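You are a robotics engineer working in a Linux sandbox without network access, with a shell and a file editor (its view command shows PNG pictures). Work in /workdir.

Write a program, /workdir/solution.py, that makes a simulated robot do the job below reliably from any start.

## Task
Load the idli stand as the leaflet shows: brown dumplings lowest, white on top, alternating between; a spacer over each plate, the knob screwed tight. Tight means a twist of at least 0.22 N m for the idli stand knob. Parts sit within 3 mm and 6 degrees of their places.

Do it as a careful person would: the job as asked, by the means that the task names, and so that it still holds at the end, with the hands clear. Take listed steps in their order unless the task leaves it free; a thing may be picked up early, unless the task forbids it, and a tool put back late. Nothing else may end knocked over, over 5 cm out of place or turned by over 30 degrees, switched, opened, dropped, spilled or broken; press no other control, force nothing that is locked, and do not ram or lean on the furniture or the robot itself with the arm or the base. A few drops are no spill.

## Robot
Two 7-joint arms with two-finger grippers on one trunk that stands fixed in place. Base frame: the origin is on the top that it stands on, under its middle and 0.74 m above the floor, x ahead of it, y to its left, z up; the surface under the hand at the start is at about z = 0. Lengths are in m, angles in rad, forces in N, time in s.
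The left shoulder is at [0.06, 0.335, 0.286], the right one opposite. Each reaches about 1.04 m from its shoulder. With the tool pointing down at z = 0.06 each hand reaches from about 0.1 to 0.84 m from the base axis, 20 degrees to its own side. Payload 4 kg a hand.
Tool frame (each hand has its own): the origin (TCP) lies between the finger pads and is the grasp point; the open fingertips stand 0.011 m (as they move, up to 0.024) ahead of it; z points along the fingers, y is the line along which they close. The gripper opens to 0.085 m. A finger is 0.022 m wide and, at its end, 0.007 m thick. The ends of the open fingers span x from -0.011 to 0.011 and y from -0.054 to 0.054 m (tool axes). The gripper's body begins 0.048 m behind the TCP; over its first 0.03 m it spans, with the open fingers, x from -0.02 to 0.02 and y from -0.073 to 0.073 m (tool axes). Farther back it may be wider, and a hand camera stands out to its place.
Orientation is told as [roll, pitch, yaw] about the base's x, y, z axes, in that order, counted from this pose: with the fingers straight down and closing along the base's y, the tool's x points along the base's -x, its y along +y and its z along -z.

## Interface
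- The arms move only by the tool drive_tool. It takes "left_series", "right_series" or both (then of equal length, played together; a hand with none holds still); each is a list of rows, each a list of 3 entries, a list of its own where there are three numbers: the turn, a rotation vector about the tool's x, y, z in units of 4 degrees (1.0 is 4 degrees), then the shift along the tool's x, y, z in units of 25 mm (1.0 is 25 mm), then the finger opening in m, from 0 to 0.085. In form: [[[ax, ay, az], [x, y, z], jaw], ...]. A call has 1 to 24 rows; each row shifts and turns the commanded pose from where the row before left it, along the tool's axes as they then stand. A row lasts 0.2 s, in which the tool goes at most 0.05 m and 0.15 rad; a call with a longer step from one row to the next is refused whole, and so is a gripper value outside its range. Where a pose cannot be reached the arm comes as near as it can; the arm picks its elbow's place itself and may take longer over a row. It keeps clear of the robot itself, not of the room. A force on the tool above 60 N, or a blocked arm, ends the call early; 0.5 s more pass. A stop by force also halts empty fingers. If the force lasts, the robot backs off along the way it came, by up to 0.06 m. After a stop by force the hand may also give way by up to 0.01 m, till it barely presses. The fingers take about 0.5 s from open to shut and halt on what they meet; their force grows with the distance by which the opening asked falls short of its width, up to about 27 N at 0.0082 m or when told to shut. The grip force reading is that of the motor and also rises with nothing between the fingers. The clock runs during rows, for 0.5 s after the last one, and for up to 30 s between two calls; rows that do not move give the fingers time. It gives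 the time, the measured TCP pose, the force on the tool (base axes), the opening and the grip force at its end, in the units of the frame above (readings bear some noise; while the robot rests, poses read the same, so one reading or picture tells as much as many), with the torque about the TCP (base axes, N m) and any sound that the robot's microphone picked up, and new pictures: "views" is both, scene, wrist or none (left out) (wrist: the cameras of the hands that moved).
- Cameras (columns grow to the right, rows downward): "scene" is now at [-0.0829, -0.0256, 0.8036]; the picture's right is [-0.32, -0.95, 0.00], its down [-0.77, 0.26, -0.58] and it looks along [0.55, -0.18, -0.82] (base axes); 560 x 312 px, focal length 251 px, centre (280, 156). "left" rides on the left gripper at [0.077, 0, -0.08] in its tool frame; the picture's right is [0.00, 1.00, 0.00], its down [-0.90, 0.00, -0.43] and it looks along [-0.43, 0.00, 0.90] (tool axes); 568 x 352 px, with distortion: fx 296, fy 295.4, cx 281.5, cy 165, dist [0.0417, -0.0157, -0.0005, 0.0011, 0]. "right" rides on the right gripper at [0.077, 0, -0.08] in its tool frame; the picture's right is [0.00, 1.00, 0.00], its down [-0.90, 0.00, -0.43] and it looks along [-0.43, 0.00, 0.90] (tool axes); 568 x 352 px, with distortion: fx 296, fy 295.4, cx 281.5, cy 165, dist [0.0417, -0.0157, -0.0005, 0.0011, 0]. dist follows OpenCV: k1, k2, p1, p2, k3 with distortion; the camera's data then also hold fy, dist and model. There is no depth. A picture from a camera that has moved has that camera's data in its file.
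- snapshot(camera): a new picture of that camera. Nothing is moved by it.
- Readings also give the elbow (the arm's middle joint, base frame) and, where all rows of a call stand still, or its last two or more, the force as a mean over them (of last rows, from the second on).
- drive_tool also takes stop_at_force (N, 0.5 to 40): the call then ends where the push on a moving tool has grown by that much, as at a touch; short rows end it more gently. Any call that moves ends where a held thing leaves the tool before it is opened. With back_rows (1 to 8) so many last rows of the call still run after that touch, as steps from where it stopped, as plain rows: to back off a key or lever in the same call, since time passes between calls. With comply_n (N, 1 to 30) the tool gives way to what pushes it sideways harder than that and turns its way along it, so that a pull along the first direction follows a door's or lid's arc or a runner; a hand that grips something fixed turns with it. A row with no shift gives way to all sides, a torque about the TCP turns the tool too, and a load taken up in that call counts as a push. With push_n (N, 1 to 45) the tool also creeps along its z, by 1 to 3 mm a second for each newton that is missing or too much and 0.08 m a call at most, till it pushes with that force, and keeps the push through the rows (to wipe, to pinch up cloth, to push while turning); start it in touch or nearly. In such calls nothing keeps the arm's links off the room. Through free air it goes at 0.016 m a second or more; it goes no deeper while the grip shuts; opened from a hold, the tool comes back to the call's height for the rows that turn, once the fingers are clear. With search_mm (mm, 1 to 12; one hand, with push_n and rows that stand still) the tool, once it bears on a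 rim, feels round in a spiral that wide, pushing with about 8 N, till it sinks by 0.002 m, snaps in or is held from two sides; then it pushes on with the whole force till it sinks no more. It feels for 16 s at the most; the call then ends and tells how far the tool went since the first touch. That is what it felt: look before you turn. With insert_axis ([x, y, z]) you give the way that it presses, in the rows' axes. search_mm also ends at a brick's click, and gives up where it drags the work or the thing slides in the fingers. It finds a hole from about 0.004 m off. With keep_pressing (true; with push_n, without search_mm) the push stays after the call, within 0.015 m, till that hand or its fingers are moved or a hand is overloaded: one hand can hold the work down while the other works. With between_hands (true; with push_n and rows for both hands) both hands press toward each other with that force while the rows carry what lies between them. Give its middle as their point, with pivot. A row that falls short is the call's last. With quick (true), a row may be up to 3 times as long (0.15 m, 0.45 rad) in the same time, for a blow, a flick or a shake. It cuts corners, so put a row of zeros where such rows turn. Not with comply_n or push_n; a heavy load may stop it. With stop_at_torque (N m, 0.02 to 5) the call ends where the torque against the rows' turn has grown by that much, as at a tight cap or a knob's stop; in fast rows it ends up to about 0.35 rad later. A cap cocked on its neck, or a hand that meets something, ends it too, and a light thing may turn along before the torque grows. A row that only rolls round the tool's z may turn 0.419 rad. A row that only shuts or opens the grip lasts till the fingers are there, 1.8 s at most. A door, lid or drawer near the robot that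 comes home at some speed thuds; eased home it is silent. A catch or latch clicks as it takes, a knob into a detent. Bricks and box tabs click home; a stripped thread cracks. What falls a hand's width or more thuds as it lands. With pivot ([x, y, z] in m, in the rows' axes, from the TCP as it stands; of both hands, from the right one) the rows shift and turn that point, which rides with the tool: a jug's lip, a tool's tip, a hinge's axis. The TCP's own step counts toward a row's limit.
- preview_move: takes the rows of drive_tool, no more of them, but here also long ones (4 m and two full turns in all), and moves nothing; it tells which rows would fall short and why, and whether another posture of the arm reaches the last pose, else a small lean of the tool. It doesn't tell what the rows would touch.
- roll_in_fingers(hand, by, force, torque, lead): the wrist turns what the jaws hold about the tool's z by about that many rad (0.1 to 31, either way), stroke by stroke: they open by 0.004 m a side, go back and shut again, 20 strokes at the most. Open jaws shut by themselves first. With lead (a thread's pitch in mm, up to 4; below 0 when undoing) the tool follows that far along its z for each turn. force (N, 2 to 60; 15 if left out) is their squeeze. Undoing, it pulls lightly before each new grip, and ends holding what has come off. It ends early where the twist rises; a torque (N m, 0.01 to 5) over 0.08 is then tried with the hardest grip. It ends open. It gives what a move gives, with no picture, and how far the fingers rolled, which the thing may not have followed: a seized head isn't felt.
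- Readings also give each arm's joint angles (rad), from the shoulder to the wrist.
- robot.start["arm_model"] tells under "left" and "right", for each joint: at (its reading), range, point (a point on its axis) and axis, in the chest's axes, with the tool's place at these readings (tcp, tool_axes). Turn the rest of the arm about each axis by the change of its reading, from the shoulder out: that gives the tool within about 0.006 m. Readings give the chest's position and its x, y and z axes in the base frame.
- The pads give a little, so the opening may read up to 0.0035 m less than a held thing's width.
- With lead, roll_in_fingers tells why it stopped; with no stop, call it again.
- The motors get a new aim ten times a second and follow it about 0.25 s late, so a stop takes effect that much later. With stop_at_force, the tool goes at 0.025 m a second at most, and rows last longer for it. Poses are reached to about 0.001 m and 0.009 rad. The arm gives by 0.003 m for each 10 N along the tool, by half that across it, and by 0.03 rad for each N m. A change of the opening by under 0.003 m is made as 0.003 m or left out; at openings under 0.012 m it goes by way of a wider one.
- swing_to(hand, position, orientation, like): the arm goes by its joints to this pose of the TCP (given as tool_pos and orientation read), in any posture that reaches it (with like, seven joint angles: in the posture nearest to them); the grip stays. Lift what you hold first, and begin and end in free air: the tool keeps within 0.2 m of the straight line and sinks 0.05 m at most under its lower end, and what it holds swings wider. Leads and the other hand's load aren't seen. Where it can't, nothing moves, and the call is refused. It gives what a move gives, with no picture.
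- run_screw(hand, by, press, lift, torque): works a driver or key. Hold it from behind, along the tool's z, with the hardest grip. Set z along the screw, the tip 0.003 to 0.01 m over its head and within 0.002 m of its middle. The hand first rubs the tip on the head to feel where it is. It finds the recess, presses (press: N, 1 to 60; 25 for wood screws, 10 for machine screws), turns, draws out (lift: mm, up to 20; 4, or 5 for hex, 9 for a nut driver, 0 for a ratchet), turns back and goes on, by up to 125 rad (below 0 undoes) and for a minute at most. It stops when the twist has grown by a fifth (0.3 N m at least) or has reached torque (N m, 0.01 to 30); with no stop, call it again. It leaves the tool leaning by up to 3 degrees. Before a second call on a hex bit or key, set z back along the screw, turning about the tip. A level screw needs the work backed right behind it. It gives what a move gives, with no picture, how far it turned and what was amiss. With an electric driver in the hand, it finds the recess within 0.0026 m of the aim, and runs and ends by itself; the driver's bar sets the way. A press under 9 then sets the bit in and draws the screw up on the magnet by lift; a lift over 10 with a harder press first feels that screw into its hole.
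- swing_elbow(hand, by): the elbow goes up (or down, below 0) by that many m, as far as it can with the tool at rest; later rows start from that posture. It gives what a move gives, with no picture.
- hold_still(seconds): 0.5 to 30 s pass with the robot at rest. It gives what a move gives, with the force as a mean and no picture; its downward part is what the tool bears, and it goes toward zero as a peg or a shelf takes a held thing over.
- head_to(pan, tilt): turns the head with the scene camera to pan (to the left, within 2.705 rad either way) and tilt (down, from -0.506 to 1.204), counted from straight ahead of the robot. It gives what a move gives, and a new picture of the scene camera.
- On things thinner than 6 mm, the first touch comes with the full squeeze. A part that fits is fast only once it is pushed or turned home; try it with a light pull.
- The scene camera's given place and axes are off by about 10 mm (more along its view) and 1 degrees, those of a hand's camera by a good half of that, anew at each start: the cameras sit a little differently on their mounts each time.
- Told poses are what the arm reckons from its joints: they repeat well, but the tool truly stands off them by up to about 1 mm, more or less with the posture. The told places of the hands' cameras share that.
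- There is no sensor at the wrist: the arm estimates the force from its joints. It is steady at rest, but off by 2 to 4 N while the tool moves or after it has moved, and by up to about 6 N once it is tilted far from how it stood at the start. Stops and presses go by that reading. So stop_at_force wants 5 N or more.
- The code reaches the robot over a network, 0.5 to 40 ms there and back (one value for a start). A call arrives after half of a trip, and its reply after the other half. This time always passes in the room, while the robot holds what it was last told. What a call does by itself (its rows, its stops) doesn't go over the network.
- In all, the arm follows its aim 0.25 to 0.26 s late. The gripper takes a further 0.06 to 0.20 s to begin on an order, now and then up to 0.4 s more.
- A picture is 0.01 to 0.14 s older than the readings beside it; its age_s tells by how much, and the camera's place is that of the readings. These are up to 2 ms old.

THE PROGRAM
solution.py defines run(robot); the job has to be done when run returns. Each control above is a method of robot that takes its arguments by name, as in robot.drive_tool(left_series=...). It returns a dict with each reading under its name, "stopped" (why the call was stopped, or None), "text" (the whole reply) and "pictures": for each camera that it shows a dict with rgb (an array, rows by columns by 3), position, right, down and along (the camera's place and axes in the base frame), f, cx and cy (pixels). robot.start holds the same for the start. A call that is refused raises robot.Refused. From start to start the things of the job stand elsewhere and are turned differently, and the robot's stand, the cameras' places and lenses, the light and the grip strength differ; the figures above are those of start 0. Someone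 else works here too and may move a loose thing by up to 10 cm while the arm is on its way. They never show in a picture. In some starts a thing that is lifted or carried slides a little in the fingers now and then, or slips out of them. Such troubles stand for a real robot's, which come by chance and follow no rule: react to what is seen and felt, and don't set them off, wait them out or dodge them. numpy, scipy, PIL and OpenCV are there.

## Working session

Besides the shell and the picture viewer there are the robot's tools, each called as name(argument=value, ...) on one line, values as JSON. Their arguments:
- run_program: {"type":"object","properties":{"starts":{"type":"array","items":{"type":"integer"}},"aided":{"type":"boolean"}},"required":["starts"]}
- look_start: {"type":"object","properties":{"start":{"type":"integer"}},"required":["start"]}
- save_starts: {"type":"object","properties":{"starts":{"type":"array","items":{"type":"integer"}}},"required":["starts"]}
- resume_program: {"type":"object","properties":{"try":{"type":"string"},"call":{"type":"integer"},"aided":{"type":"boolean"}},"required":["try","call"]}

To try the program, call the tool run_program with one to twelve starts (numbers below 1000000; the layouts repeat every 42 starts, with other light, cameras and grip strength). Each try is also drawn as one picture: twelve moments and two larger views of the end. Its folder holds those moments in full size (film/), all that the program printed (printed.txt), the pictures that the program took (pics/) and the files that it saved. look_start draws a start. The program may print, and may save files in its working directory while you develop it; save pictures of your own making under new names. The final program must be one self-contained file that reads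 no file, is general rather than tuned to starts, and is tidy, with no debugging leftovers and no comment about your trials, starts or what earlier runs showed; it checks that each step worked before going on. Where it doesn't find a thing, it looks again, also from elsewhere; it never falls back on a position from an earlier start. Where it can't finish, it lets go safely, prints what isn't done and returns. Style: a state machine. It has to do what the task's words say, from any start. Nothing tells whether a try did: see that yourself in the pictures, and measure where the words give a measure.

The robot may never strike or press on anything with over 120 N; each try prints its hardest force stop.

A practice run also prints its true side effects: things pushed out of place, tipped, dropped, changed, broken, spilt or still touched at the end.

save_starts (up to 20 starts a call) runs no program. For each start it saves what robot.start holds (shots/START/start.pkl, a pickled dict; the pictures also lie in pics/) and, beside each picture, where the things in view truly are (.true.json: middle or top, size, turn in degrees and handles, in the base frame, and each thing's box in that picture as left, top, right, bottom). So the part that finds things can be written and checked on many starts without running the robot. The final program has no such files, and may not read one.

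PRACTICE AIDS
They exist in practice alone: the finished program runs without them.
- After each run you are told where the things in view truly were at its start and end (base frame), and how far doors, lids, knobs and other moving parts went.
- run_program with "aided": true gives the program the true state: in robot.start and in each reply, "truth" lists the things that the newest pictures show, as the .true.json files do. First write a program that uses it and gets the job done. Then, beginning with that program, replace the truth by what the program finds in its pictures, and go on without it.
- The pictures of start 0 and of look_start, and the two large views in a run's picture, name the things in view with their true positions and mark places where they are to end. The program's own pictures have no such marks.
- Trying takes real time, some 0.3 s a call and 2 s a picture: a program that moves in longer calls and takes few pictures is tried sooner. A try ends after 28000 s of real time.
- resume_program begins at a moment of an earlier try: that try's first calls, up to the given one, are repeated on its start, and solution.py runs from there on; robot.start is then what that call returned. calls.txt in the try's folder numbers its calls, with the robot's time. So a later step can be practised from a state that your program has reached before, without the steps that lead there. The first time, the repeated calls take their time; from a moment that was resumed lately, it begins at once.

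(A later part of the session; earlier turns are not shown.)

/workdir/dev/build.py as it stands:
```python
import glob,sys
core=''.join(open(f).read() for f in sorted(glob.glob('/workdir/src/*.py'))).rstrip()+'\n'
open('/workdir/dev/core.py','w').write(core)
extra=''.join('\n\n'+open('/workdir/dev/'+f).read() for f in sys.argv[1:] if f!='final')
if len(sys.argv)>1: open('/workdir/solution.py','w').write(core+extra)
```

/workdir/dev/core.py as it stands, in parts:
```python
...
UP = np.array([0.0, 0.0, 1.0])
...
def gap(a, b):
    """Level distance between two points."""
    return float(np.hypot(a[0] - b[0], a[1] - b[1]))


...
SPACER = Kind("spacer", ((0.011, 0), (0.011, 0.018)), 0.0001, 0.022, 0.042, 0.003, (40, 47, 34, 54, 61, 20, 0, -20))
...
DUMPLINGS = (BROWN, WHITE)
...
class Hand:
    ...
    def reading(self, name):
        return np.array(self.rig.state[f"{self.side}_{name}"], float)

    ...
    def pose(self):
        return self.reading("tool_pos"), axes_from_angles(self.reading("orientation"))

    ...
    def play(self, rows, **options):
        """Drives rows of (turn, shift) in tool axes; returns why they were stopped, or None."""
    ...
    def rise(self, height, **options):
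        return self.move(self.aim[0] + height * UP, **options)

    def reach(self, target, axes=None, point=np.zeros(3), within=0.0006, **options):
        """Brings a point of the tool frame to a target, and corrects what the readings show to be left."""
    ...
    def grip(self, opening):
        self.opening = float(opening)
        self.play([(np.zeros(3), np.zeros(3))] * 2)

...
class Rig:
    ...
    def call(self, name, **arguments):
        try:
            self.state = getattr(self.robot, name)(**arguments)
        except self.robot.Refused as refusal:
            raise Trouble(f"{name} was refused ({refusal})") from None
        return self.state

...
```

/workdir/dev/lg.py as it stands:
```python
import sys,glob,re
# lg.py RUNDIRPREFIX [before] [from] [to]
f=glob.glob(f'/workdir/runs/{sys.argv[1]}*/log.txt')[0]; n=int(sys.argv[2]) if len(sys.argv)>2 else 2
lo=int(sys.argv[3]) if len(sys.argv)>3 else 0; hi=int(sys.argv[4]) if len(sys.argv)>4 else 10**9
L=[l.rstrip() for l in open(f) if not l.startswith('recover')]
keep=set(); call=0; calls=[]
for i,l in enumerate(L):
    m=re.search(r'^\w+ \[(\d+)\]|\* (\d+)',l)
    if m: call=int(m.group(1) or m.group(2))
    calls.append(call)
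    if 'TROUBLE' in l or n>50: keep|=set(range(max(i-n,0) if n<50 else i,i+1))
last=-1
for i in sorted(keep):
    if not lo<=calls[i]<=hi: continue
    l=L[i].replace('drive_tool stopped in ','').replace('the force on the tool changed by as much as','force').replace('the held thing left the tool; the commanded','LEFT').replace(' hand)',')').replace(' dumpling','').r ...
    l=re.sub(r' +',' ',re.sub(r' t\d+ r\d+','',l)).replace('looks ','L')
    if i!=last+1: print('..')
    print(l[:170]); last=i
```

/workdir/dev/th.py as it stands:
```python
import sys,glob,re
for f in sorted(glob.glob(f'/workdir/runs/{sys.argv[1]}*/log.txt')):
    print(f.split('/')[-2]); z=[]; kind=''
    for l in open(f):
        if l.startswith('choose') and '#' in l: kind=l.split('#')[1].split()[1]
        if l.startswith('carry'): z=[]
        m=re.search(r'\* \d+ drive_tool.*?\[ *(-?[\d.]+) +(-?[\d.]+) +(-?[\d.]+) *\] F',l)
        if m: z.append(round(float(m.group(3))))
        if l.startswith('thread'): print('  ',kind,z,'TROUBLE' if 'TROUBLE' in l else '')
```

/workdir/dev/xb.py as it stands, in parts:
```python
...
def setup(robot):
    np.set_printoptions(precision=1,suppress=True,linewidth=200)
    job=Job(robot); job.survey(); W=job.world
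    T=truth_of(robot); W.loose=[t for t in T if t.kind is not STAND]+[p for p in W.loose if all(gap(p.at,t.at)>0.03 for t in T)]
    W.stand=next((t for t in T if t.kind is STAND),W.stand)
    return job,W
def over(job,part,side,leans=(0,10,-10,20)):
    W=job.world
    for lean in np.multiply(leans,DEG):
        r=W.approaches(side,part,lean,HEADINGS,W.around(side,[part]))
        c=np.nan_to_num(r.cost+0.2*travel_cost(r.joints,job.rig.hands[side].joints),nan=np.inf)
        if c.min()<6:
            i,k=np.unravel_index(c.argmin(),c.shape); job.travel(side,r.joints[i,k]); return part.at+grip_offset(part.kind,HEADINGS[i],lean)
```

run_program(starts=[1,5,9,10], aided=true)

```text
start 1: the program ran to its end; ended at 1041 s after 636 calls; force stops 0; side effects: none; picture: runs/034_start1/film.png
truly, at the start (base frame, m): idli stand foot middle [0.226, 0.198, 0.081], turned 11.0 degrees; idli plate middle [0.218, 0.379, 0.013], turned -80.0 degrees; brass spacer middle [0.409, 0.117, 0.009], turned -147.0 degrees; ragi dumpling middle [0.269, 0.041, 0.021], turned -94.0 degrees; ragi dumpling middle [0.332, -0.031, 0.021], turned -57.0 degrees; ragi dumpling middle [0.395, -0.104, 0.021], turned -20.0 degrees; ragi dumpling middle [0.255, -0.162, 0.021], turned 17.0 degrees; idli plate middle [0.42, 0.38, 0.013], turned -70.0 degrees; brass spacer middle [0.13, -0.044, 0.009], turned 18.0 degrees; ragi dumpling middle [0.405, 0.032, 0.021], turned 54.0 degrees; rice dumpling middle [0.264, -0.027, 0.021], turned 91.0 degrees; ragi dumpling middle [0.327, -0.099, 0.021], turned 128.0 degrees; rice dumpling middle [0.391, -0.172, 0.021], turned 165.0 degrees; idli plate middle [0.24, 0.61, 0.013], turned -124.0 degrees; brass spacer middle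 [0.383, 0.233, 0.009], turned -159.0 degrees; rice dumpling middle [0.337, 0.037, 0.021], turned -158.0 degrees
truly, at the end (base frame, m): idli stand foot middle [0.226, 0.198, 0.081], turned 11.0 degrees; idli plate middle [0.225, 0.198, 0.035], turned -54.0 degrees; brass spacer middle [0.496, 0.137, 0.01], turned -73.0 degrees; ragi dumpling middle [0.199, 0.234, 0.085], turned -29.0 degrees; ragi dumpling middle [0.253, 0.162, 0.085], turned -83.0 degrees; idli plate middle [0.226, 0.198, 0.079], turned -9.0 degrees; rice dumpling middle [0.262, 0.225, 0.085], turned 98.0 degrees; rice dumpling middle [0.391, -0.172, 0.021], turned 165.0 degrees; idli plate middle [0.226, 0.197, 0.123], turned 127.0 degrees; rice dumpling middle [0.19, 0.171, 0.085], turned -108.0 degrees; rice dumpling middle [0.4, -0.036, 0.021], turned -121.0 degrees; rice dumpling middle [0.26, -0.094, 0.021], turned -84.0 degrees; rice dumpling middle [0.323, -0.167, 0.021], turned -47.0 degrees; idli stand knob middle [0.002, 0.118, 0.015], turned 135.0 degrees; leaflet middle [0.619, 0.158, 0.133], turned -90.0 degrees; dumpling tray middle [0.33, -0.065, 0.005], turned -94.0 degrees
CALIBRATE: the plate to measure the camera by is not where it was
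CHECK: brown dumpling of tier 1 is not seen in its place
PICK: the fingers did not shut on the spacer
PICK: the spacer is not where it was
PICK: the spacer slipped
PICK: the white dumpling slipped
CARRY: the white dumpling does not sit in the fingers as it did
CHECK: white dumpling of tier 2 is not seen in its place
CARRY: the brown dumpling does not sit in the fingers as it did
CHECK: brown dumpling of tier 2 is not seen in its place
PICK: the brown dumpling is not where it was
PICK: the white dumpling slipped
PICK: the spacer is not where it was
PICK: the spacer is not where it was
PICK: the spacer is not where it was
PICK: the spacer is not where it was
PICK: the spacer is not where it was
PICK: the spacer is not where it was
PICK: the spacer is not where it was
PICK: the spacer is not where it was
PICK: the spacer is not where it was
PICK: the spacer is not where it was
PICK: the spacer is not where it was
PICK: the spacer is not where it was
PICK: the spacer is not where it was
Not done: spacer of tier 3 and the 5 steps after it.
tilted [('spacer', [496.0, 137.0, 1.0], 90)]
done 13 troubles 25 real 740

start 5: the program ran to its end; ended at 1546 s after 736 calls; force stops 0; side effects: none; picture: runs/034_start5/film.png
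truly, at the start (base frame, m): idli stand foot middle [0.345, -0.219, 0.081], turned -104.0 degrees; idli plate middle [0.155, -0.108, 0.013], turned -86.0 degrees; brass spacer middle [0.169, -0.236, 0.009], turned -152.0 degrees; ragi dumpling middle [0.234, -0.381, 0.021], turned -92.0 degrees; ragi dumpling middle [0.3, -0.451, 0.021], turned -55.0 degrees; ragi dumpling middle [0.366, -0.521, 0.021], turned -18.0 degrees; idli plate middle [0.396, -0.022, 0.013], turned -91.0 degrees; brass spacer middle [0.47, -0.243, 0.009], turned 127.0 degrees; ragi dumpling middle [0.37, -0.385, 0.021], turned 56.0 degrees; rice dumpling middle [0.232, -0.449, 0.021], turned 93.0 degrees; ragi dumpling middle [0.298, -0.519, 0.021], turned 130.0 degrees; rice dumpling middle [0.364, -0.589, 0.021], turned 167.0 degrees; idli plate middle [0.407, 0.198, 0.013], turned -174.0 degrees; brass spacer middle [0.238, -0.309, 0.009], turned -56.0 degrees; rice dumpling middle [0.302, -0.383, 0.021], turned -156.0 degrees; rice dumpling middle [0.368, -0.453, 0.021], turned -119.0 degrees
truly, at the end (base frame, m): idli stand foot middle [0.349, -0.22, 0.081], turned -106.0 degrees; idli plate middle [0.348, -0.22, 0.079], turned -40.0 degrees; brass spacer middle [0.349, -0.22, 0.145], turned -134.0 degrees; ragi dumpling middle [0.32, -0.255, 0.04], turned -57.0 degrees; ragi dumpling middle [0.384, -0.249, 0.041], turned -48.0 degrees; ragi dumpling middle [0.352, -0.265, 0.084], turned -2.0 degrees; idli plate middle [0.349, -0.22, 0.035], turned -84.0 degrees; rice dumpling middle [0.393, -0.215, 0.084], turned 52.0 degrees; rice dumpling middle [0.377, -0.183, 0.128], turned -64.0 degrees; idli plate middle [0.349, -0.22, 0.123], turned -172.0 degrees; rice dumpling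 middle [0.302, -0.226, 0.084], turned -118.0 degrees; rice dumpling middle [0.312, -0.192, 0.128], turned -103.0 degrees; rice dumpling middle [0.319, -0.257, 0.128], turned -43.0 degrees; rice dumpling middle [0.386, -0.247, 0.128], turned 44.0 degrees; idli stand knob middle [0.349, -0.22, 0.169], turned -69.0 degrees; dumpling tray middle [0.299, -0.485, 0.005], turned -92.0 degrees
PICK: the white dumpling slipped
CARRY: the white dumpling does not sit in the fingers as it did
CHECK: white dumpling of tier 2 is not seen in its place
PICK: the white dumpling slipped
CARRY: the white dumpling does not sit in the fingers as it did
CHECK: white dumpling of tier 3 is not seen in its place
PICK: the white dumpling slipped
PICK: the white dumpling slipped
PICK: the white dumpling slipped
PICK: no free way for the right arm
PICK: no free way for the right arm
PICK: no free way for the right arm
PICK: no free way for the right arm
PICK: no free way for the right arm
PICK: no free way for the right arm
PICK: the knob is not where it was
The idli stand is loaded and its knob is tight.
tilted []
done 19 troubles 16 real 1298

start 9: the program ran to its end; ended at 2010 s after 824 calls; force stops 0; side effects: none; picture: runs/034_start9/film.png
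truly, at the start (base frame, m): idli stand foot middle [0.332, 0.128, 0.081], turned -93.0 degrees; idli plate middle [0.233, 0.321, 0.013], turned -103.0 degrees; brass spacer middle [0.47, 0.113, 0.009], turned -77.0 degrees; ragi dumpling middle [0.286, -0.043, 0.021], turned -86.0 degrees; ragi dumpling middle [0.359, -0.106, 0.021], turned -49.0 degrees; ragi dumpling middle [0.431, -0.169, 0.021], turned -12.0 degrees; ragi dumpling middle [0.301, -0.246, 0.021], turned 25.0 degrees; idli plate middle [0.437, 0.316, 0.013], turned -85.0 degrees; brass spacer middle [0.434, 0.198, 0.009], turned -18.0 degrees; ragi dumpling middle [0.422, -0.033, 0.021], turned 62.0 degrees; rice dumpling middle [0.291, -0.111, 0.021], turned 99.0 degrees; ragi dumpling middle [0.364, -0.174, 0.021], turned 136.0 degrees; rice dumpling middle [0.436, -0.237, 0.021], turned 173.0 degrees; idli plate middle [0.451, 0.546, 0.013], turned 100.0 degrees; brass spacer middle [0.237, 0.142, 0.009], turned 146.0 degrees; rice dumpling middle [0.354, -0.038, 0.021], turned -150.0 degrees
truly, at the end (base frame, m): idli stand foot middle [0.332, 0.128, 0.081], turned -93.0 degrees; idli plate middle [0.333, 0.128, 0.035], turned -94.0 degrees; brass spacer middle [0.333, 0.128, 0.101], turned -58.0 degrees; ragi dumpling middle [0.302, 0.162, 0.041], turned -75.0 degrees; ragi dumpling middle [0.298, 0.097, 0.041], turned -27.0 degrees; ragi dumpling middle [0.336, 0.173, 0.085], turned -31.0 degrees; ragi dumpling middle [0.329, 0.083, 0.085], turned -44.0 degrees; idli plate middle [0.333, 0.128, 0.079], turned -49.0 degrees; ragi dumpling middle [0.369, 0.159, 0.041], turned 81.0 degrees; rice dumpling middle [0.286, 0.131, 0.085], turned 58.0 degrees; rice dumpling middle [0.436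, -0.237, 0.021], turned 173.0 degrees; idli plate middle [0.451, 0.546, 0.013], turned 100.0 degrees; brass spacer middle [0.12, 0.154, 0.009], turned 176.0 degrees; rice dumpling middle [0.354, -0.038, 0.021], turned -150.0 degrees; rice dumpling middle [0.378, 0.124, 0.085], turned -92.0 degrees; rice dumpling middle [0.296, -0.179, 0.021], turned -76.0 degrees
AIM: the stand is not where it was
PICK: the way down to the brown dumpling has to be planned anew
PICK: the brown dumpling slipped
CARRY: the brown dumpling does not sit in the fingers as it did
CHECK: brown dumpling of tier 1 is not seen in its place
CARRY: the brown dumpling does not sit in the fingers as it did
CHECK: brown dumpling of tier 1 is not seen in its place
PICK: the white dumpling slipped
CARRY: the white dumpling does not sit in the fingers as it did
CHECK: white dumpling of tier 2 is not seen in its place
CALIBRATE: the plate's holes do not show well enough
CALIBRATE: the plate's holes do not show well enough
CALIBRATE: the plate's holes do not show well enough
CALIBRATE: the plate's holes do not show well enough
CALIBRATE: the plate's holes do not show well enough
CALIBRATE: the plate's holes do not show well enough
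CALIBRATE: the plate's holes do not show well enough
CALIBRATE: the plate's holes do not show well enough
CALIBRATE: the plate's holes do not show well enough
CALIBRATE: the plate's holes do not show well enough
CALIBRATE: the plate's holes do not show well enough
CALIBRATE: the plate's holes do not show well enough
CALIBRATE: the plate's holes do not show well enough
Not done: plate of tier 3 and the 6 steps after it.
tilted []
done 12 troubles 23 real 1338

start 10: the program ran to its end; ended at 608 s after 133 calls; force stops 0; side effects: none; picture: runs/034_start10/film.png
truly, at the start (base frame, m): idli stand foot middle [0.695, 0.035, 0.081], turned -101.0 degrees; idli plate middle [0.432, 0.165, 0.013], turned 177.0 degrees; brass spacer middle [0.288, 0.043, 0.009], turned 55.0 degrees; ragi dumpling middle [0.369, -0.044, 0.021], turned 180.0 degrees; ragi dumpling middle [0.3, -0.112, 0.021], turned -143.0 degrees; ragi dumpling middle [0.232, -0.18, 0.021], turned -106.0 degrees; ragi dumpling middle [0.165, -0.044, 0.021], turned -69.0 degrees; idli plate middle [0.728, -0.16, 0.013], turned -161.0 degrees; brass spacer middle [0.311, 0.131, 0.009], turned -110.0 degrees; ragi dumpling middle [0.368, -0.18, 0.021], turned -32.0 degrees; rice dumpling middle [0.301, -0.044, 0.021], turned 5.0 degrees; ragi dumpling middle [0.232, -0.112, 0.021], turned 42.0 degrees; rice dumpling middle [0.164, -0.18, 0.021], turned 79.0 degrees; idli plate middle [1.006, -0.195, 0.013], turned -112.0 degrees; brass spacer middle [0.573, 0.081, 0.009], turned -9.0 degrees; rice dumpling middle [0.368, -0.112, 0.021], turned 116.0 degrees
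truly, at the end (base frame, m): idli stand foot middle [0.667, 0.06, 0.081], turned -101.0 degrees; idli plate middle [0.432, 0.165, 0.013], turned 177.0 degrees; brass spacer middle [0.288, 0.043, 0.009], turned 55.0 degrees; ragi dumpling middle [0.369, -0.044, 0.021], turned 180.0 degrees; ragi dumpling middle [0.3, -0.112, 0.021], turned -143.0 degrees; ragi dumpling middle [0.232, -0.18, 0.021], turned -106.0 degrees; ragi dumpling middle [0.165, -0.044, 0.021], turned -69.0 degrees; idli plate middle [0.668, 0.06, 0.035], turned -128.0 degrees; brass spacer middle [0.311, 0.131, 0.009], turned -110.0 degrees; ragi dumpling middle [0.368, -0.18, 0.021], turned -32.0 degrees; rice dumpling middle [0.301, -0.044, 0.021], turned 5.0 degrees; ragi dumpling middle [0.232, -0.112, 0.021], turned 42.0 degrees; rice dumpling middle [0.164, -0.18, 0.021], turned 79.0 degrees; idli plate middle [1.006, -0.195, 0.013], turned -112.0 degrees; brass spacer middle [0.668, 0.06, 0.057], turned -9.0 degrees; rice dumpling middle [0.368, -0.112, 0.021], turned 116.0 degrees
CHOOSE: no way found to place brown dumpling of tier 1
CHOOSE: no way found to place brown dumpling of tier 1
CHOOSE: no way found to place brown dumpling of tier 1
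CHOOSE: no way found to place brown dumpling of tier 1
CHOOSE: no way found to place brown dumpling of tier 1
CHOOSE: no way found to place brown dumpling of tier 1
CHOOSE: no way found to place brown dumpling of tier 1
CHOOSE: no way found to place brown dumpling of tier 1
CHOOSE: no way found to place brown dumpling of tier 1
CHOOSE: no way found to place brown dumpling of tier 1
CHOOSE: no way found to place brown dumpling of tier 1
CHOOSE: no way found to place brown dumpling of tier 1
CHOOSE: no way found to place brown dumpling of tier 1
Not done: brown dumpling of tier 1 and the 16 steps after it.
tilted []
done 2 troubles 13 real 1454
```

```bash
cd /workdir; python3 dev/th.py 034; grep -ho "INWELL.*" runs/034*/log.txt | awk '{printf $2" "}'; echo; python3 dev/lg.py 034_start1 2 0 480 | cut -c1-150 | sed "s/\[('spacer.*//"
```

```text
034_start1
   plate [191, 62] 
   spacer [76] 
   plate [107] 
   spacer [119] 
   plate [150] 
034_start10
   plate [196, 67] 
   spacer [180, 179] 
034_start5
   plate [202, 189, 61] 
   spacer [76] 
   plate [191, 191, 191, 202, 106] 
   spacer [180, 120] 
   plate [191, 150] 
   spacer [164] 
034_start9
   plate [61] 
   spacer [76] 
   plate [192, 106] 
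   spacer [180, 120] 
1.4 2.2 0.6 0.6 1.2 1.2 1.2 1.2 0.4 0.4 1.9 1.0 1.7 1.7 0.7 0.7 1.4 0.5 1.5 1.1 0.9 0.3 0.9 1.1 1.2 
..
search [12] L2-6 lacking [0, 0, 0, 0, 0]
choose [22] L7-6 #0 plate right lean 47 cost 0.7 from [224.2 376.8 -0. ] to [233.6 196.9 22. ] -> CALIBRATE
calibrate [22] L7-8 TROUBLE the plate to measure the camera by is not where it was []
..
 load 38 True before [ 40. -51.9 163. ] after [ 41.5 -49.5 162.9] w 0.0341 0.0
carry [175] L38-38 top err [ 1.5 -0.7 -0. ] yaw0.2 
check [184] L40-42 TROUBLE brown of tier 1 is not seen in its place []
..
choose [247] L57-56 #7 spacer right lean 40 cost 1.8 from [410.1 115.8 0. ] to [227.1 197.6 92. ] -> PICK
 part err [-50.3 -11.8 0. ] 
pick [247] L57-57 TROUBLE the fingers did not shut on the spacer []
choose [256] L58-57 #7 spacer right lean 40 cost 1.7 from [409.7 116.2 0. ] to [227.1 197.6 92. ] -> PICK
pick [256] L58-58 TROUBLE the spacer is not where it was []
..
 hold 0.022 22.3
 * 270 row 6 (right): LEFT [463.3 121. 115. ] F [1.6, -0.3, -0.2] Tz 0.35 w 0.0 17.7
pick [263] L60-60 TROUBLE the spacer slipped 
..
 hold 0.032 16.0
 * 328 row 2 (right): LEFT [337.9 36.3 59.3] F [0.5, 0.5, -2.0] Tz 0.04 w 0.0335 0.1
pick [317] L71-71 TROUBLE the white slipped 
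 load 72 True before [ 0.9 -0.9 19. ] after [-3.8 6. 17.3] w 0.0335 0.1
 load 73 False before [-155.6 136.5 181.2] after [-155.6 136.5 181.2] w 0.0335 0.0
carry [330] L73-73 TROUBLE the white does not sit in the fingers as it did 
 load 74 False before [-155.6 136.5 181.2] after [-155.6 136.5 181.2] w 0.0335 0.0
check [336] L75-77 TROUBLE white of tier 2 is not seen in its place 
..
 hold 0.0345 0.1
 load 86 False before [ 55.3 -73.7 118.7] after [ 55.3 -73.7 118.7] w 0.0345 0.0
carry [386] L86-86 TROUBLE the brown does not sit in the fingers as it did 
 load 87 False before [ 55.3 -73.7 118.7] after [ 55.3 -73.7 118.7] w 0.0345 0.0
check [392] L88-90 TROUBLE brown of tier 2 is not seen in its place 
..
search [400] L91-92 lacking [0, 0, 0, 0, 0]
choose [404] L93-92 #10 brown right lean -10 cost 4.1 from [266.5 92.6 0. ] to [253.6 160.2 68. ] -> PICK
pick [404] L93-93 TROUBLE the brown is not where it was 
..
 hold 0.032 15.5
 * 449 row 2 (right): LEFT [264.9 -27.6 66.6] F [1.8, 0.9, -2.0] Tz 0.09 w 0.0345 0.0
pick [436] L100-100 TROUBLE the white slipped 
```

```bash
cd /workdir; cat > dev/x7.py <<'E'
def run(robot):
    log=open('log.txt','w',buffering=1); job,W=setup(robot)
    D=[p for p in W.loose if p.kind in DUMPLINGS][:4]
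    def series(h,n,tag):
        out=[]
        def st(o,rows):
            t=job.rig.state['t']; h.opening=o; s=h.play([(np.zeros(3),np.zeros(3))]*rows); return f"{h.width*1e3:.1f}/{h.reading('grasp_force'):.1f}{'!' if s else ''}",job.rig.state['t']-t
        for i in range(n):
            st(0.041,2); st(0.0375,2); a,t=st(0.034,1); f=h.reading('grasp_force'); b,_=st(0.034,3)
            out.append(f"{a}>{b}({t:.1f})" if f>2.5 or '!' in a+b else b)
        print(tag,*out,file=log)
    series(job.rig.hands['right'],40,'empty')
    for p in D:
        g=over(job,p,'right'); h=job.hand; h.opening=0.048; h.reach(g+0.03*UP); h.reach(g,step=0.008)
        series(h,25,p.kind.name[0]); h.grip(0.048); h.rise(0.09)
E
python3 dev/build.py xb.py x7.py
```

```text
(no output)
```

run_program(starts=[1], aided=true)

```text
start 1: the program ran to its end; ended at 666 s after 593 calls; force stops 0; side effects: none; picture: runs/035_start1/film.png
truly, at the start (base frame, m): idli stand foot middle [0.226, 0.198, 0.081], turned 11.0 degrees; idli plate middle [0.218, 0.379, 0.013], turned -80.0 degrees; brass spacer middle [0.409, 0.117, 0.009], turned -147.0 degrees; ragi dumpling middle [0.269, 0.041, 0.021], turned -94.0 degrees; ragi dumpling middle [0.332, -0.031, 0.021], turned -57.0 degrees; ragi dumpling middle [0.395, -0.104, 0.021], turned -20.0 degrees; ragi dumpling middle [0.255, -0.162, 0.021], turned 17.0 degrees; idli plate middle [0.42, 0.38, 0.013], turned -70.0 degrees; brass spacer middle [0.13, -0.044, 0.009], turned 18.0 degrees; ragi dumpling middle [0.405, 0.032, 0.021], turned 54.0 degrees; rice dumpling middle [0.264, -0.027, 0.021], turned 91.0 degrees; ragi dumpling middle [0.327, -0.099, 0.021], turned 128.0 degrees; rice dumpling middle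 [0.391, -0.172, 0.021], turned 165.0 degrees; idli plate middle [0.24, 0.61, 0.013], turned -124.0 degrees; brass spacer middle [0.383, 0.233, 0.009], turned -159.0 degrees; rice dumpling middle [0.337, 0.037, 0.021], turned -158.0 degrees
truly, at the end (base frame, m): idli stand foot middle [0.226, 0.198, 0.081], turned 11.0 degrees; idli plate middle [0.218, 0.379, 0.013], turned -80.0 degrees; brass spacer middle [0.409, 0.117, 0.009], turned -147.0 degrees; ragi dumpling middle [0.269, 0.042, 0.021], turned -100.0 degrees; ragi dumpling middle [0.332, -0.034, 0.021], turned -54.0 degrees; ragi dumpling middle [0.396, -0.104, 0.021], turned -24.0 degrees; ragi dumpling middle [0.255, -0.163, 0.021], turned 11.0 degrees; idli plate middle [0.42, 0.38, 0.013], turned -70.0 degrees; brass spacer middle [0.13, -0.044, 0.009], turned 18.0 degrees; ragi dumpling middle [0.405, 0.032, 0.021], turned 54.0 degrees; rice dumpling middle [0.264, -0.027, 0.021], turned 91.0 degrees; ragi dumpling middle [0.327, -0.099, 0.021], turned 128.0 degrees; rice dumpling middle [0.391, -0.172, 0.021], turned 165.0 degrees; idli plate middle [0.24, 0.61, 0.013], turned -124.0 degrees; brass spacer middle [0.383, 0.233, 0.009], turned -159.0 degrees; rice dumpling middle [0.337, 0.037, 0.021], turned -158.0 degrees
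```

```bash
cd /workdir; cat runs/035*/log.txt
```

```text
empty 34.1/0.0 34.1/0.1 34.1/0.1 34.1/0.0 34.1/0.0 34.1/0.0 34.1/0.0 34.1/0.1 33.5/0.1 33.5/0.0 33.5/0.1 33.5/0.1 33.5/0.1 33.5/0.2 33.5/0.0 33.5/0.0 33.5/0.0 33.5/0.1 34.5/0.0 34.5/0.1 34.5/0.1 34.5/0.0 34.5/0.0 34.5/0.0 34.5/0.0 34.5/0.0 34.5/0.1 34.5/0.1 34.5/0.0 34.5/0.1 34.5/0.1 34.5/0.1 34.1/0.0 34.1/0.1 34.1/0.0 34.1/0.2 34.1/0.1 34.1/0.1 34.1/0.1 34.1/0.0
b 34.5/0.2 37.2/0.1>34.8/1.3!(1.2) 34.5/0.7 34.5/0.3 34.5/0.3>35.6/0.0!(1.2) 34.5/0.3>34.5/0.5!(1.2) 34.5/0.4 35.6/0.5>34.8/0.0!(1.2) 36.0/0.0>36.0/0.0!(1.3) 34.5/0.6 34.5/0.9 36.0/0.1>34.5/0.6!(1.2) 34.5/0.7 36.4/0.2>34.1/1.1!(1.3) 34.5/0.5 29.6/0.0>36.4/0.2!(1.2) 29.3/0.0>34.5/0.3!(1.2) 34.5/0.5 34.8/0.2 34.1/0.2 34.5/0.6 34.8/1.1 34.5/0.9 34.8/0.9 34.5/1.5
b 34.8/0.8!>34.8/0.7!(1.7) 34.5/0.8 34.8/0.7 32.8/0.1>34.8/0.4!(1.2) 34.1/0.6 34.5/1.5 30.4/0.2>34.8/0.4!(1.2) 39.6/0.2>34.8/1.0!(1.2) 34.1/0.5 34.5/0.7 34.8/0.1>34.5/0.4!(1.2) 34.1/6.6>34.5/1.1!(1.2) 34.5/0.8 33.5/1.2 34.8/0.7>34.5/0.1!(1.3) 42.8/0.3>34.8/0.9!(1.3) 34.1/1.1 34.5/0.8 34.8/0.1>34.8/1.6!(1.3) 36.8/0.0>34.5/1.4!(1.3) 34.5/0.7 36.8/0.0>34.8/1.8!(1.2) 32.4/16.3>34.5/0.5!(1.2) 36.8/0.0>34.5/0.3!(1.3) 34.5/0.7
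b 34.1/0.0>34.5/0.1!(1.2) 36.0/0.6>34.5/0.9!(1.3) 43.6/0.4>36.8/0.3!(1.3) 34.5/0.7 30.4/0.1>36.0/0.2!(1.2) 34.5/1.0 36.0/0.0>34.5/0.0!(1.2) 35.2/0.4 34.5/0.8 34.8/1.1 34.5/1.3 34.8/0.8 34.5/1.2 34.8/0.9 35.2/0.5 34.5/1.0 34.8/0.4 34.5/0.7 34.8/0.9 34.1/0.7 34.8/0.1 35.2/0.7 34.5/1.0 34.8/0.5 34.5/1.2
b 34.5/1.0 43.2/0.4>35.2/0.4!(1.2) 34.5/0.6 34.5/0.4 36.4/0.3>34.5/0.9!(1.2) 34.5/0.0 36.0/0.0>36.0/0.4!(1.2) 34.1/1.5 34.5/0.3 34.5/0.3 36.4/0.1>34.5/0.0!(1.2) 34.8/0.4 34.1/0.9 34.5/1.0 34.5/0.0 34.8/0.1 34.1/0.3 34.5/0.1 34.5/0.5 34.8/1.1 34.1/0.5 34.5/0.7 34.5/0.3 34.8/0.7 34.1/0.6
```

```bash
cd /workdir; cat > dev/x7.py <<'E'
import re
def run(robot):
    log=open('log.txt','w',buffering=1); job,W=setup(robot)
    D=[p for p in W.loose if p.kind in DUMPLINGS][:7]
    def st(h,o,rows):
        h.opening=o; s=h.play([(np.zeros(3),np.zeros(3))]*rows); return f"{h.width*1e3:.1f}/{h.reading('grasp_force'):.1f}"+('!'+''.join(re.findall(r'row (\d+)',s)) if s else '')
    for p,X in zip(D,(0.035,0.034,0.033,0.032,0.031,0.030,0.028)):
        g=over(job,p,'right'); h=job.hand; h.opening=0.048; h.reach(g+0.03*UP); h.reach(g,step=0.008); out=[]
        for i in range(12):
            st(h,0.042,1); st(h,0.0385,1); out.append(st(h,X,12))
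        print(X,*out,file=log); h.grip(0.048); h.rise(0.09)
    p=min((p for p in W.loose if p.kind is SPACER),key=lambda p:gap(p.at,(0.4,0)))
    g=over(job,p,'right',(0,20,40)); h=job.hand; h.opening=0.04; h.reach(g+0.03*UP); h.reach(g,step=0.008); out=[]
    for i in range(15): st(h,0.03,1); out.append(st(h,0.0,12))
    print('spacer',*out,file=log); h.grip(0.04); h.rise(0.09)
E
python3 dev/build.py xb.py x7.py
```

```text
(no output)
```

run_program(starts=[1,7], aided=true)

```text
start 1: the program ran to its end; ended at 589 s after 343 calls; force stops 0; side effects: idli dumpling5 broken; picture: runs/036_start1/film.png
truly, at the start (base frame, m): idli stand foot middle [0.226, 0.198, 0.081], turned 11.0 degrees; idli plate middle [0.218, 0.379, 0.013], turned -80.0 degrees; brass spacer middle [0.409, 0.117, 0.009], turned -147.0 degrees; ragi dumpling middle [0.269, 0.041, 0.021], turned -94.0 degrees; ragi dumpling middle [0.332, -0.031, 0.021], turned -57.0 degrees; ragi dumpling middle [0.395, -0.104, 0.021], turned -20.0 degrees; ragi dumpling middle [0.255, -0.162, 0.021], turned 17.0 degrees; idli plate middle [0.42, 0.38, 0.013], turned -70.0 degrees; brass spacer middle [0.13, -0.044, 0.009], turned 18.0 degrees; ragi dumpling middle [0.405, 0.032, 0.021], turned 54.0 degrees; rice dumpling middle [0.264, -0.027, 0.021], turned 91.0 degrees; ragi dumpling middle [0.327, -0.099, 0.021], turned 128.0 degrees; rice dumpling middle [0.391, -0.172, 0.021], turned 165.0 degrees; idli plate middle [0.24, 0.61, 0.013], turned -124.0 degrees; brass spacer middle [0.383, 0.233, 0.009], turned -159.0 degrees; rice dumpling middle [0.337, 0.037, 0.021], turned -158.0 degrees
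truly, at the end (base frame, m): idli stand foot middle [0.226, 0.198, 0.081], turned 11.0 degrees; idli plate middle [0.218, 0.379, 0.013], turned -80.0 degrees; brass spacer middle [0.409, 0.117, 0.009], turned -146.0 degrees; ragi dumpling middle [0.269, 0.042, 0.021], turned -94.0 degrees; ragi dumpling middle [0.332, -0.031, 0.021], turned -56.0 degrees; ragi dumpling middle [0.395, -0.104, 0.021], turned -23.0 degrees; ragi dumpling middle [0.254, -0.162, 0.021], turned 10.0 degrees; idli plate middle [0.42, 0.38, 0.013], turned -70.0 degrees; brass spacer middle [0.13, -0.044, 0.009], turned 18.0 degrees; ragi dumpling middle [0.405, 0.032, 0.021], turned 55.0 degrees; rice dumpling middle [0.264, -0.027, 0.021], turned 85.0 degrees; ragi dumpling middle [0.327, -0.098, 0.021], turned 125.0 degrees; rice dumpling middle [0.391, -0.172, 0.021], turned 165.0 degrees; idli plate middle [0.24, 0.61, 0.013], turned -124.0 degrees; brass spacer middle [0.383, 0.233, 0.009], turned -159.0 degrees; rice dumpling middle [0.337, 0.037, 0.021], turned -158.0 degrees

start 7: the program ran to its end; ended at 601 s after 340 calls; force stops 0; side effects: idli dumpling3 broken; idli dumpling4 broken; idli dumpling5 broken; idli dumpling6 broken; picture: runs/036_start7/film.png
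truly, at the start (base frame, m): idli stand foot middle [0.357, 0.189, 0.081], turned -171.0 degrees; idli plate middle [0.225, 0.401, 0.013], turned -89.0 degrees; brass spacer middle [-0.005, 0.121, 0.009], turned 167.0 degrees; ragi dumpling middle [0.256, -0.007, 0.021], turned -84.0 degrees; ragi dumpling middle [0.331, -0.068, 0.021], turned -47.0 degrees; ragi dumpling middle [0.405, -0.129, 0.021], turned -10.0 degrees; ragi dumpling middle [0.276, -0.21, 0.021], turned 27.0 degrees; idli plate middle [0.42, 0.38, 0.013], turned -70.0 degrees; brass spacer middle [0.124, 0.107, 0.009], turned 66.0 degrees; ragi dumpling middle [0.392, 0.007, 0.021], turned 64.0 degrees; rice dumpling middle [0.263, -0.074, 0.021], turned 101.0 degrees; ragi dumpling middle [0.337, -0.135, 0.021], turned 138.0 degrees; rice dumpling middle [0.411, -0.197, 0.021], turned 175.0 degrees; idli plate middle [0.184, 0.666, 0.013], turned -101.0 degrees; brass spacer middle [0.173, 0.043, 0.009], turned 159.0 degrees; rice dumpling middle [0.324, 0.0, 0.021], turned -148.0 degrees
truly, at the end (base frame, m): idli stand foot middle [0.357, 0.189, 0.081], turned -171.0 degrees; idli plate middle [0.225, 0.401, 0.013], turned -89.0 degrees; brass spacer middle [-0.005, 0.121, 0.009], turned 167.0 degrees; ragi dumpling middle [0.256, -0.007, 0.021], turned -84.0 degrees; ragi dumpling middle [0.331, -0.068, 0.021], turned -47.0 degrees; ragi dumpling middle [0.405, -0.129, 0.021], turned -15.0 degrees; ragi dumpling middle [0.276, -0.21, 0.021], turned 27.0 degrees; idli plate middle [0.42, 0.38, 0.013], turned -70.0 degrees; brass spacer middle [0.124, 0.107, 0.009], turned 66.0 degrees; ragi dumpling middle [0.393, 0.007, 0.021], turned 65.0 degrees; rice dumpling middle [0.263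, -0.074, 0.021], turned 96.0 degrees; ragi dumpling middle [0.337, -0.135, 0.021], turned 135.0 degrees; rice dumpling middle [0.411, -0.197, 0.021], turned 175.0 degrees; idli plate middle [0.184, 0.666, 0.013], turned -101.0 degrees; brass spacer middle [0.173, 0.043, 0.009], turned 156.0 degrees; rice dumpling middle [0.324, 0.0, 0.021], turned -148.0 degrees
```

```bash
cd /workdir; cat runs/036*/log.txt
```

```text
0.035 35.6/0.1 35.6/0.7 35.2/0.4 35.2/0.6 35.6/1.1 36.0/0.4 35.2/0.5 35.6/0.3 35.6/0.1 35.2/0.6 35.2/1.1 35.6/1.0
0.034 34.8/0.1!6 34.5/0.8 34.5/0.4 34.8/1.1!7 34.1/1.2 34.5/0.2 34.5/0.5!6 34.8/1.3!6 33.5/1.4 35.2/0.1!6 34.5/1.1 34.5/0.6
0.033 33.1/1.3 33.5/0.8 33.1/1.3 33.5/0.6 33.1/0.9 33.5/0.5 33.1/0.8 33.5/0.5 33.1/1.4 33.5/1.2 34.1/0.3!6 33.5/0.5
0.032 33.1/1.5 33.1/1.9 33.1/2.5 33.1/1.7 33.1/2.2 32.8/1.5 32.8/2.3 32.8/2.2 32.8/1.0 32.8/1.1 32.8/1.1 32.8/1.3
0.031 32.0/1.4 31.6/1.3 31.6/1.5 31.2/0.1!8 32.0/1.7 32.0/1.5 31.6/1.4 33.1/4.3!7 31.6/1.8 32.4/3.3!6 32.0/1.4 31.6/1.6
0.03 31.2/3.2 31.6/3.1 31.6/2.2 31.6/2.1 32.4/0.1!12 30.8/1.2 30.4/1.5 30.8/1.7 30.4/1.6 30.4/1.0 33.1/0.0!12 30.4/1.3!5
0.028 30.0/3.9 30.0/3.8 29.6/3.9 29.6/3.6 29.6/4.5 29.6/4.2 29.6/3.6 30.0/2.9 30.0/4.2 29.6/4.0 29.6/4.2 29.6/4.0
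spacer 21.6/21.6 21.6/21.4 21.6/21.3 21.6/21.7 21.6/21.6 21.6/22.3 21.6/21.7 21.6/22.0 21.6/22.1 21.6/22.2 21.6/21.7 21.6/21.7 21.6/22.3 21.6/21.5 21.6/21.5
0.035 35.7/0.4 35.7/0.5 35.7/0.5 34.7/0.4 35.3/0.3 35.3/0.7 35.3/0.6 35.7/1.0 35.7/0.5 35.7/0.6 34.7/1.0 35.3/1.2
0.034 34.4/0.5 32.9/1.6 34.1/0.8 34.4/0.2 33.2/1.7 34.1/1.3 34.4/0.8 32.9/1.3 34.1/0.2 34.4/0.6 32.9/1.4 34.1/1.0
0.033 33.2/1.0 32.9/1.8 32.5/1.9 32.5/1.5 32.5/1.4 31.9/1.6 33.2/0.7 31.9/1.7 33.2/0.7 31.9/1.8 33.2/0.3 31.9/1.1
0.032 32.5/2.3 32.5/0.1!5 32.5/0.3 32.9/0.7 31.9/0.9 31.9/0.4 31.9/0.1 32.5/0.7 32.5/0.7 32.9/0.6 31.6/0.8 31.9/0.5
0.031 31.6/2.4 31.3/0.1!4 31.6/1.2 31.6/0.8 31.3/0.8 31.3/1.6 31.6/1.1 31.9/0.6 31.3/1.1 31.3/1.6 31.6/1.1 31.6/0.7
0.03 30.7/3.9 30.1/0.3!5 30.4/0.9 30.4/1.1 30.7/0.8 30.1/1.3 30.4/1.5 30.4/0.6 30.7/0.7 30.7/0.6 30.1/0.6 30.4/1.1
0.028 27.9/0.1!5 28.5/0.9 28.8/1.2 27.9/0.6 27.9/1.5 28.5/0.8 28.5/0.7 28.8/1.3 27.9/0.7 28.5/0.8 28.5/1.0 28.8/1.0
spacer 21.1/40.2 21.1/40.4 21.1/41.0 21.1/41.6 21.1/40.8 21.1/40.6 21.1/40.8 21.1/40.7 21.1/40.3 21.1/40.9 21.1/41.1 21.1/41.3 21.1/41.0 21.1/40.7 21.1/40.8
```

```bash
cd /workdir; cat > dev/x7.py <<'E'
import re
def run(robot):
    log=open('log.txt','w',buffering=1); job,W=setup(robot)
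    D=[p for p in W.loose if p.kind in DUMPLINGS]
    def st(h,os,dz=()):
        R=h.pose[1]; rows=[[[0,0,0],((dict(dz).get(i,0)*UP)@R/0.025).tolist(),o] for i,o in enumerate(os)]; h.opening=os[-1]
        s=job.rig.call('drive_tool',right_series=rows)['stopped']; return f"{h.width*1e3:.1f}/{h.reading('grasp_force'):.1f}"+('!'+''.join(re.findall(r'row (\d+)',s)) if s else '')
    V={'direct':([0.048],[0.034]*10,()),'steps':([0.0375],[0.034]*10,()),'33.5':([0.037],[0.0335]*10,()),'33':([0.0365],[0.033]*10,()),'34.5':([0.038],[0.0345]*10,()),
       'down':([0.0375],[0.034]*10,((1,-0.002),)),'up':([0.0375],[0.034]*20,((1,0.003),))}
    for p in D[1:3]:
        g=over(job,p,'right'); h=job.hand; h.opening=0.048; h.reach(g+0.03*UP); h.reach(g,step=0.008)
        for name,(pre,os,dz) in V.items():
            out=[]
            for i in range(10):
                st(h,[0.042]+pre)
                if dz: h.aim=h.pose; h.reach(g,within=0.001)
                out.append(st(h,os,dz))
            print(name,*out,file=log); st(h,[0.042]); h.aim=h.pose; h.reach(g)
        h.grip(0.048); h.rise(0.09)
E
python3 dev/build.py xb.py x7.py
```

```text
(no output)
```

run_program(starts=[1,3], aided=true)

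```text
start 1: the program ran to its end; ended at 671 s after 385 calls; force stops 0; side effects: none; picture: runs/037_start1/film.png
truly, at the start (base frame, m): idli stand foot middle [0.226, 0.198, 0.081], turned 11.0 degrees; idli plate middle [0.218, 0.379, 0.013], turned -80.0 degrees; brass spacer middle [0.409, 0.117, 0.009], turned -147.0 degrees; ragi dumpling middle [0.269, 0.041, 0.021], turned -94.0 degrees; ragi dumpling middle [0.332, -0.031, 0.021], turned -57.0 degrees; ragi dumpling middle [0.395, -0.104, 0.021], turned -20.0 degrees; ragi dumpling middle [0.255, -0.162, 0.021], turned 17.0 degrees; idli plate middle [0.42, 0.38, 0.013], turned -70.0 degrees; brass spacer middle [0.13, -0.044, 0.009], turned 18.0 degrees; ragi dumpling middle [0.405, 0.032, 0.021], turned 54.0 degrees; rice dumpling middle [0.264, -0.027, 0.021], turned 91.0 degrees; ragi dumpling middle [0.327, -0.099, 0.021], turned 128.0 degrees; rice dumpling middle [0.391, -0.172, 0.021], turned 165.0 degrees; idli plate middle [0.24, 0.61, 0.013], turned -124.0 degrees; brass spacer middle [0.383, 0.233, 0.009], turned -159.0 degrees; rice dumpling middle [0.337, 0.037, 0.021], turned -158.0 degrees
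truly, at the end (base frame, m): idli stand foot middle [0.226, 0.198, 0.081], turned 11.0 degrees; idli plate middle [0.218, 0.379, 0.013], turned -80.0 degrees; brass spacer middle [0.409, 0.117, 0.009], turned -147.0 degrees; ragi dumpling middle [0.269, 0.041, 0.021], turned -94.0 degrees; ragi dumpling middle [0.333, -0.031, 0.021], turned -45.0 degrees; ragi dumpling middle [0.395, -0.104, 0.021], turned -25.0 degrees; ragi dumpling middle [0.255, -0.162, 0.021], turned 17.0 degrees; idli plate middle [0.42, 0.38, 0.013], turned -70.0 degrees; brass spacer middle [0.13, -0.044, 0.009], turned 18.0 degrees; ragi dumpling middle [0.405, 0.032, 0.021], turned 54.0 degrees; rice dumpling middle [0.264, -0.027, 0.021], turned 91.0 degrees; ragi dumpling middle [0.327, -0.099, 0.021], turned 128.0 degrees; rice dumpling middle [0.391, -0.172, 0.021], turned 165.0 degrees; idli plate middle [0.24, 0.61, 0.013], turned -124.0 degrees; brass spacer middle [0.383, 0.233, 0.009], turned -159.0 degrees; rice dumpling middle [0.337, 0.037, 0.021], turned -158.0 degrees

start 3: the program ran to its end; ended at 687 s after 377 calls; force stops 0; side effects: none; picture: runs/037_start3/film.png
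truly, at the start (base frame, m): idli stand foot middle [0.271, 0.196, 0.081], turned 176.0 degrees; idli plate middle [0.203, 0.394, 0.013], turned -93.0 degrees; ragi dumpling middle [0.271, -0.004, 0.021], turned -87.0 degrees; ragi dumpling middle [0.343, -0.068, 0.021], turned -50.0 degrees; ragi dumpling middle [0.415, -0.132, 0.021], turned -13.0 degrees; ragi dumpling middle [0.283, -0.208, 0.021], turned 24.0 degrees; idli plate middle [0.42, 0.38, 0.013], turned -70.0 degrees; ragi dumpling middle [0.407, 0.004, 0.021], turned 61.0 degrees; rice dumpling middle [0.275, -0.072, 0.021], turned 98.0 degrees; ragi dumpling middle [0.347, -0.136, 0.021], turned 135.0 degrees; rice dumpling middle [0.419, -0.199, 0.021], turned 172.0 degrees; idli plate middle [0.403, 0.641, 0.013], turned 166.0 degrees; rice dumpling middle [0.339, 0.0, 0.021], turned -151.0 degrees; rice dumpling middle [0.411, -0.064, 0.021], turned -114.0 degrees; rice dumpling middle [0.279, -0.14, 0.021], turned -77.0 degrees; rice dumpling middle [0.351, -0.204, 0.021], turned -40.0 degrees
truly, at the end (base frame, m): idli stand foot middle [0.271, 0.196, 0.081], turned 176.0 degrees; idli plate middle [0.203, 0.394, 0.013], turned -93.0 degrees; brass spacer middle [0.136, 0.169, 0.009], turned -122.0 degrees; ragi dumpling middle [0.271, -0.004, 0.021], turned -87.0 degrees; ragi dumpling middle [0.342, -0.068, 0.021], turned -45.0 degrees; ragi dumpling middle [0.415, -0.132, 0.021], turned -15.0 degrees; ragi dumpling middle [0.283, -0.208, 0.021], turned 24.0 degrees; idli plate middle [0.42, 0.38, 0.013], turned -70.0 degrees; brass spacer middle [0.117, 0.04, 0.009], turned -86.0 degrees; ragi dumpling middle [0.407, 0.004, 0.021], turned 61.0 degrees; rice dumpling middle [0.275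, -0.072, 0.021], turned 98.0 degrees; ragi dumpling middle [0.347, -0.136, 0.021], turned 135.0 degrees; rice dumpling middle [0.419, -0.199, 0.021], turned 172.0 degrees; idli plate middle [0.403, 0.641, 0.013], turned 166.0 degrees; brass spacer middle [0.036, 0.121, 0.009], turned 160.0 degrees; rice dumpling middle [0.339, 0.0, 0.021], turned -151.0 degrees
```

```bash
cd /workdir; cat runs/037*/log.txt
```

```text
direct 34.8/0.6 34.8/0.5!5 34.8/0.6!4 34.1/0.7 34.5/0.8 34.8/0.6!7 36.4/0.3!7 34.5/0.9 34.5/0.9 33.5/1.2
steps 34.8/0.0!10 34.5/0.7 34.5/0.2 34.8/1.6!7 34.5/0.5 34.5/0.7 34.8/0.4!7 34.5/0.4 34.5/0.6 34.5/0.8!7
33.5 34.1/0.7 34.1/0.5 34.5/1.8!9 34.1/0.8 34.8/2.9!9 34.1/1.2 33.5/1.2 34.1/0.5 34.8/1.6!7 34.1/1.1
33 33.5/1.3 33.5/1.4 33.1/1.8 33.5/1.3 33.5/1.9 33.5/1.9 33.5/1.2 33.1/1.2 34.1/1.4 33.5/1.1
34.5 34.8/0.4 34.8/0.7 34.5/0.1!7 34.8/0.8 35.2/1.5 34.8/0.1!7 35.2/1.0 34.8/0.1!7 35.2/0.9 35.2/0.4
down 35.6/0.1!7 34.5/0.9 34.1/0.0!7 34.1/0.4!7 34.5/0.5 34.8/1.0 34.5/1.2 35.2/1.0 34.5/1.1 34.8/1.3
up 34.5/1.3 34.8/0.4 34.5/1.4 34.8/0.4 34.5/1.4 34.8/1.7 33.5/0.1 34.5/1.4 34.8/1.3 34.5/0.3
direct 35.6/0.1!4 34.5/1.3 34.5/0.1!6 35.2/0.9 34.5/0.7 34.8/1.1 35.2/1.0 34.5/0.8 35.2/1.0 34.5/0.7
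steps 34.8/0.6 34.5/0.4 34.8/1.0 35.2/0.1 34.5/0.9 34.8/0.7 34.5/0.3 34.5/1.1 34.8/1.0 34.5/1.2
33.5 33.5/0.9 34.1/1.1!7 33.5/0.2!8 34.1/1.1 33.5/0.0!6 34.5/0.8 34.1/0.8 34.5/1.2 34.1/1.2 34.5/1.5
33 33.5/0.8!7 33.1/0.1!7 33.5/0.3!7 33.1/0.0!6 42.4/0.0!7 33.1/1.1 34.1/0.7 33.1/1.3 33.5/1.2 33.1/1.6
34.5 34.5/0.7 34.5/0.1 34.5/0.2 34.5/0.0 34.5/0.0 34.5/0.5 34.5/0.0 34.5/0.1 34.5/0.1 34.5/0.3
down 34.5/0.0 34.8/0.5 34.1/0.6 34.5/1.0 34.5/0.4 34.8/0.0 34.5/1.1 34.5/1.1 34.5/0.8 34.5/0.4
up 34.5/1.4 34.5/0.2 34.5/0.0 34.5/0.1 34.5/0.1 34.5/0.1 34.5/0.2 34.5/0.0 34.5/0.0 34.5/0.0
direct 34.5/0.5 35.1/2.5!6 34.5/0.6 34.5/0.9 33.9/0.1!6 34.5/0.4 34.5/0.5 34.5/0.6 34.8/0.6 34.8/0.1
steps 33.9/0.5 34.5/0.2 34.5/0.9 34.8/0.1 33.9/0.3 34.5/1.1 34.8/1.3 34.8/0.4 33.9/0.8 34.5/0.6
33.5 33.6/1.2 33.6/0.7 33.9/0.6!6 32.1/2.1 33.6/0.1!7 33.9/1.0 33.9/0.1 34.5/0.4 33.6/0.7 33.9/0.4
33 33.3/0.5 33.6/0.5 33.6/0.6 33.9/1.0 33.3/0.2 33.3/0.6 33.3/0.8 33.6/0.2 31.5/1.6 33.6/0.7
34.5 34.8/0.0 34.8/0.1 34.8/0.1 34.8/0.0 34.8/0.0 34.8/0.3 34.8/0.0 34.8/0.1 35.1/0.0 35.1/0.0
down 34.5/0.8 34.5/0.8 34.5/0.0 34.5/0.1 34.5/0.0 34.5/0.0 33.9/0.5 33.9/0.8 34.5/0.8 34.5/0.3
up 34.5/0.1 34.5/0.1 34.5/0.1 34.5/0.1 34.5/0.0 33.9/0.2 34.5/0.3 34.5/0.0 34.5/0.1 34.5/0.1
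direct 34.8/0.6 33.9/0.9 34.5/0.3 34.5/1.0 34.8/0.8 33.9/0.9 34.5/0.7 34.8/1.1 34.8/0.5 34.5/1.3
steps 34.5/0.8 34.8/1.2 33.9/0.6 34.8/0.9 34.8/1.1 33.9/1.4 34.5/1.0 34.5/0.5 34.8/1.2 33.9/0.8
33.5 34.5/1.1 33.6/0.8 33.9/1.6!7 33.9/1.3 32.1/1.6 33.6/0.8 33.9/1.1 33.9/1.0 33.6/1.1 33.9/1.0
33 33.3/1.9 33.6/0.8 30.9/2.6 33.3/0.9 33.6/1.3 32.7/0.2!6 33.3/0.9 33.6/0.8 33.3/1.2 33.3/1.3
34.5 34.5/0.1 34.5/0.0 34.5/0.2 34.5/0.1 34.5/0.0 34.5/0.0 34.5/0.1 34.5/0.0 34.5/0.1 34.5/0.0
down 34.5/0.1 34.5/0.0 34.5/0.0 34.5/0.1 34.5/0.1 34.5/0.1 34.5/0.2 34.5/0.0 34.5/0.0 34.5/0.0
up 34.5/0.0 33.6/0.2 33.6/0.0 33.6/0.1 33.6/0.0 33.6/0.0 33.6/0.0 33.6/0.0 33.6/0.1 33.6/0.0
```

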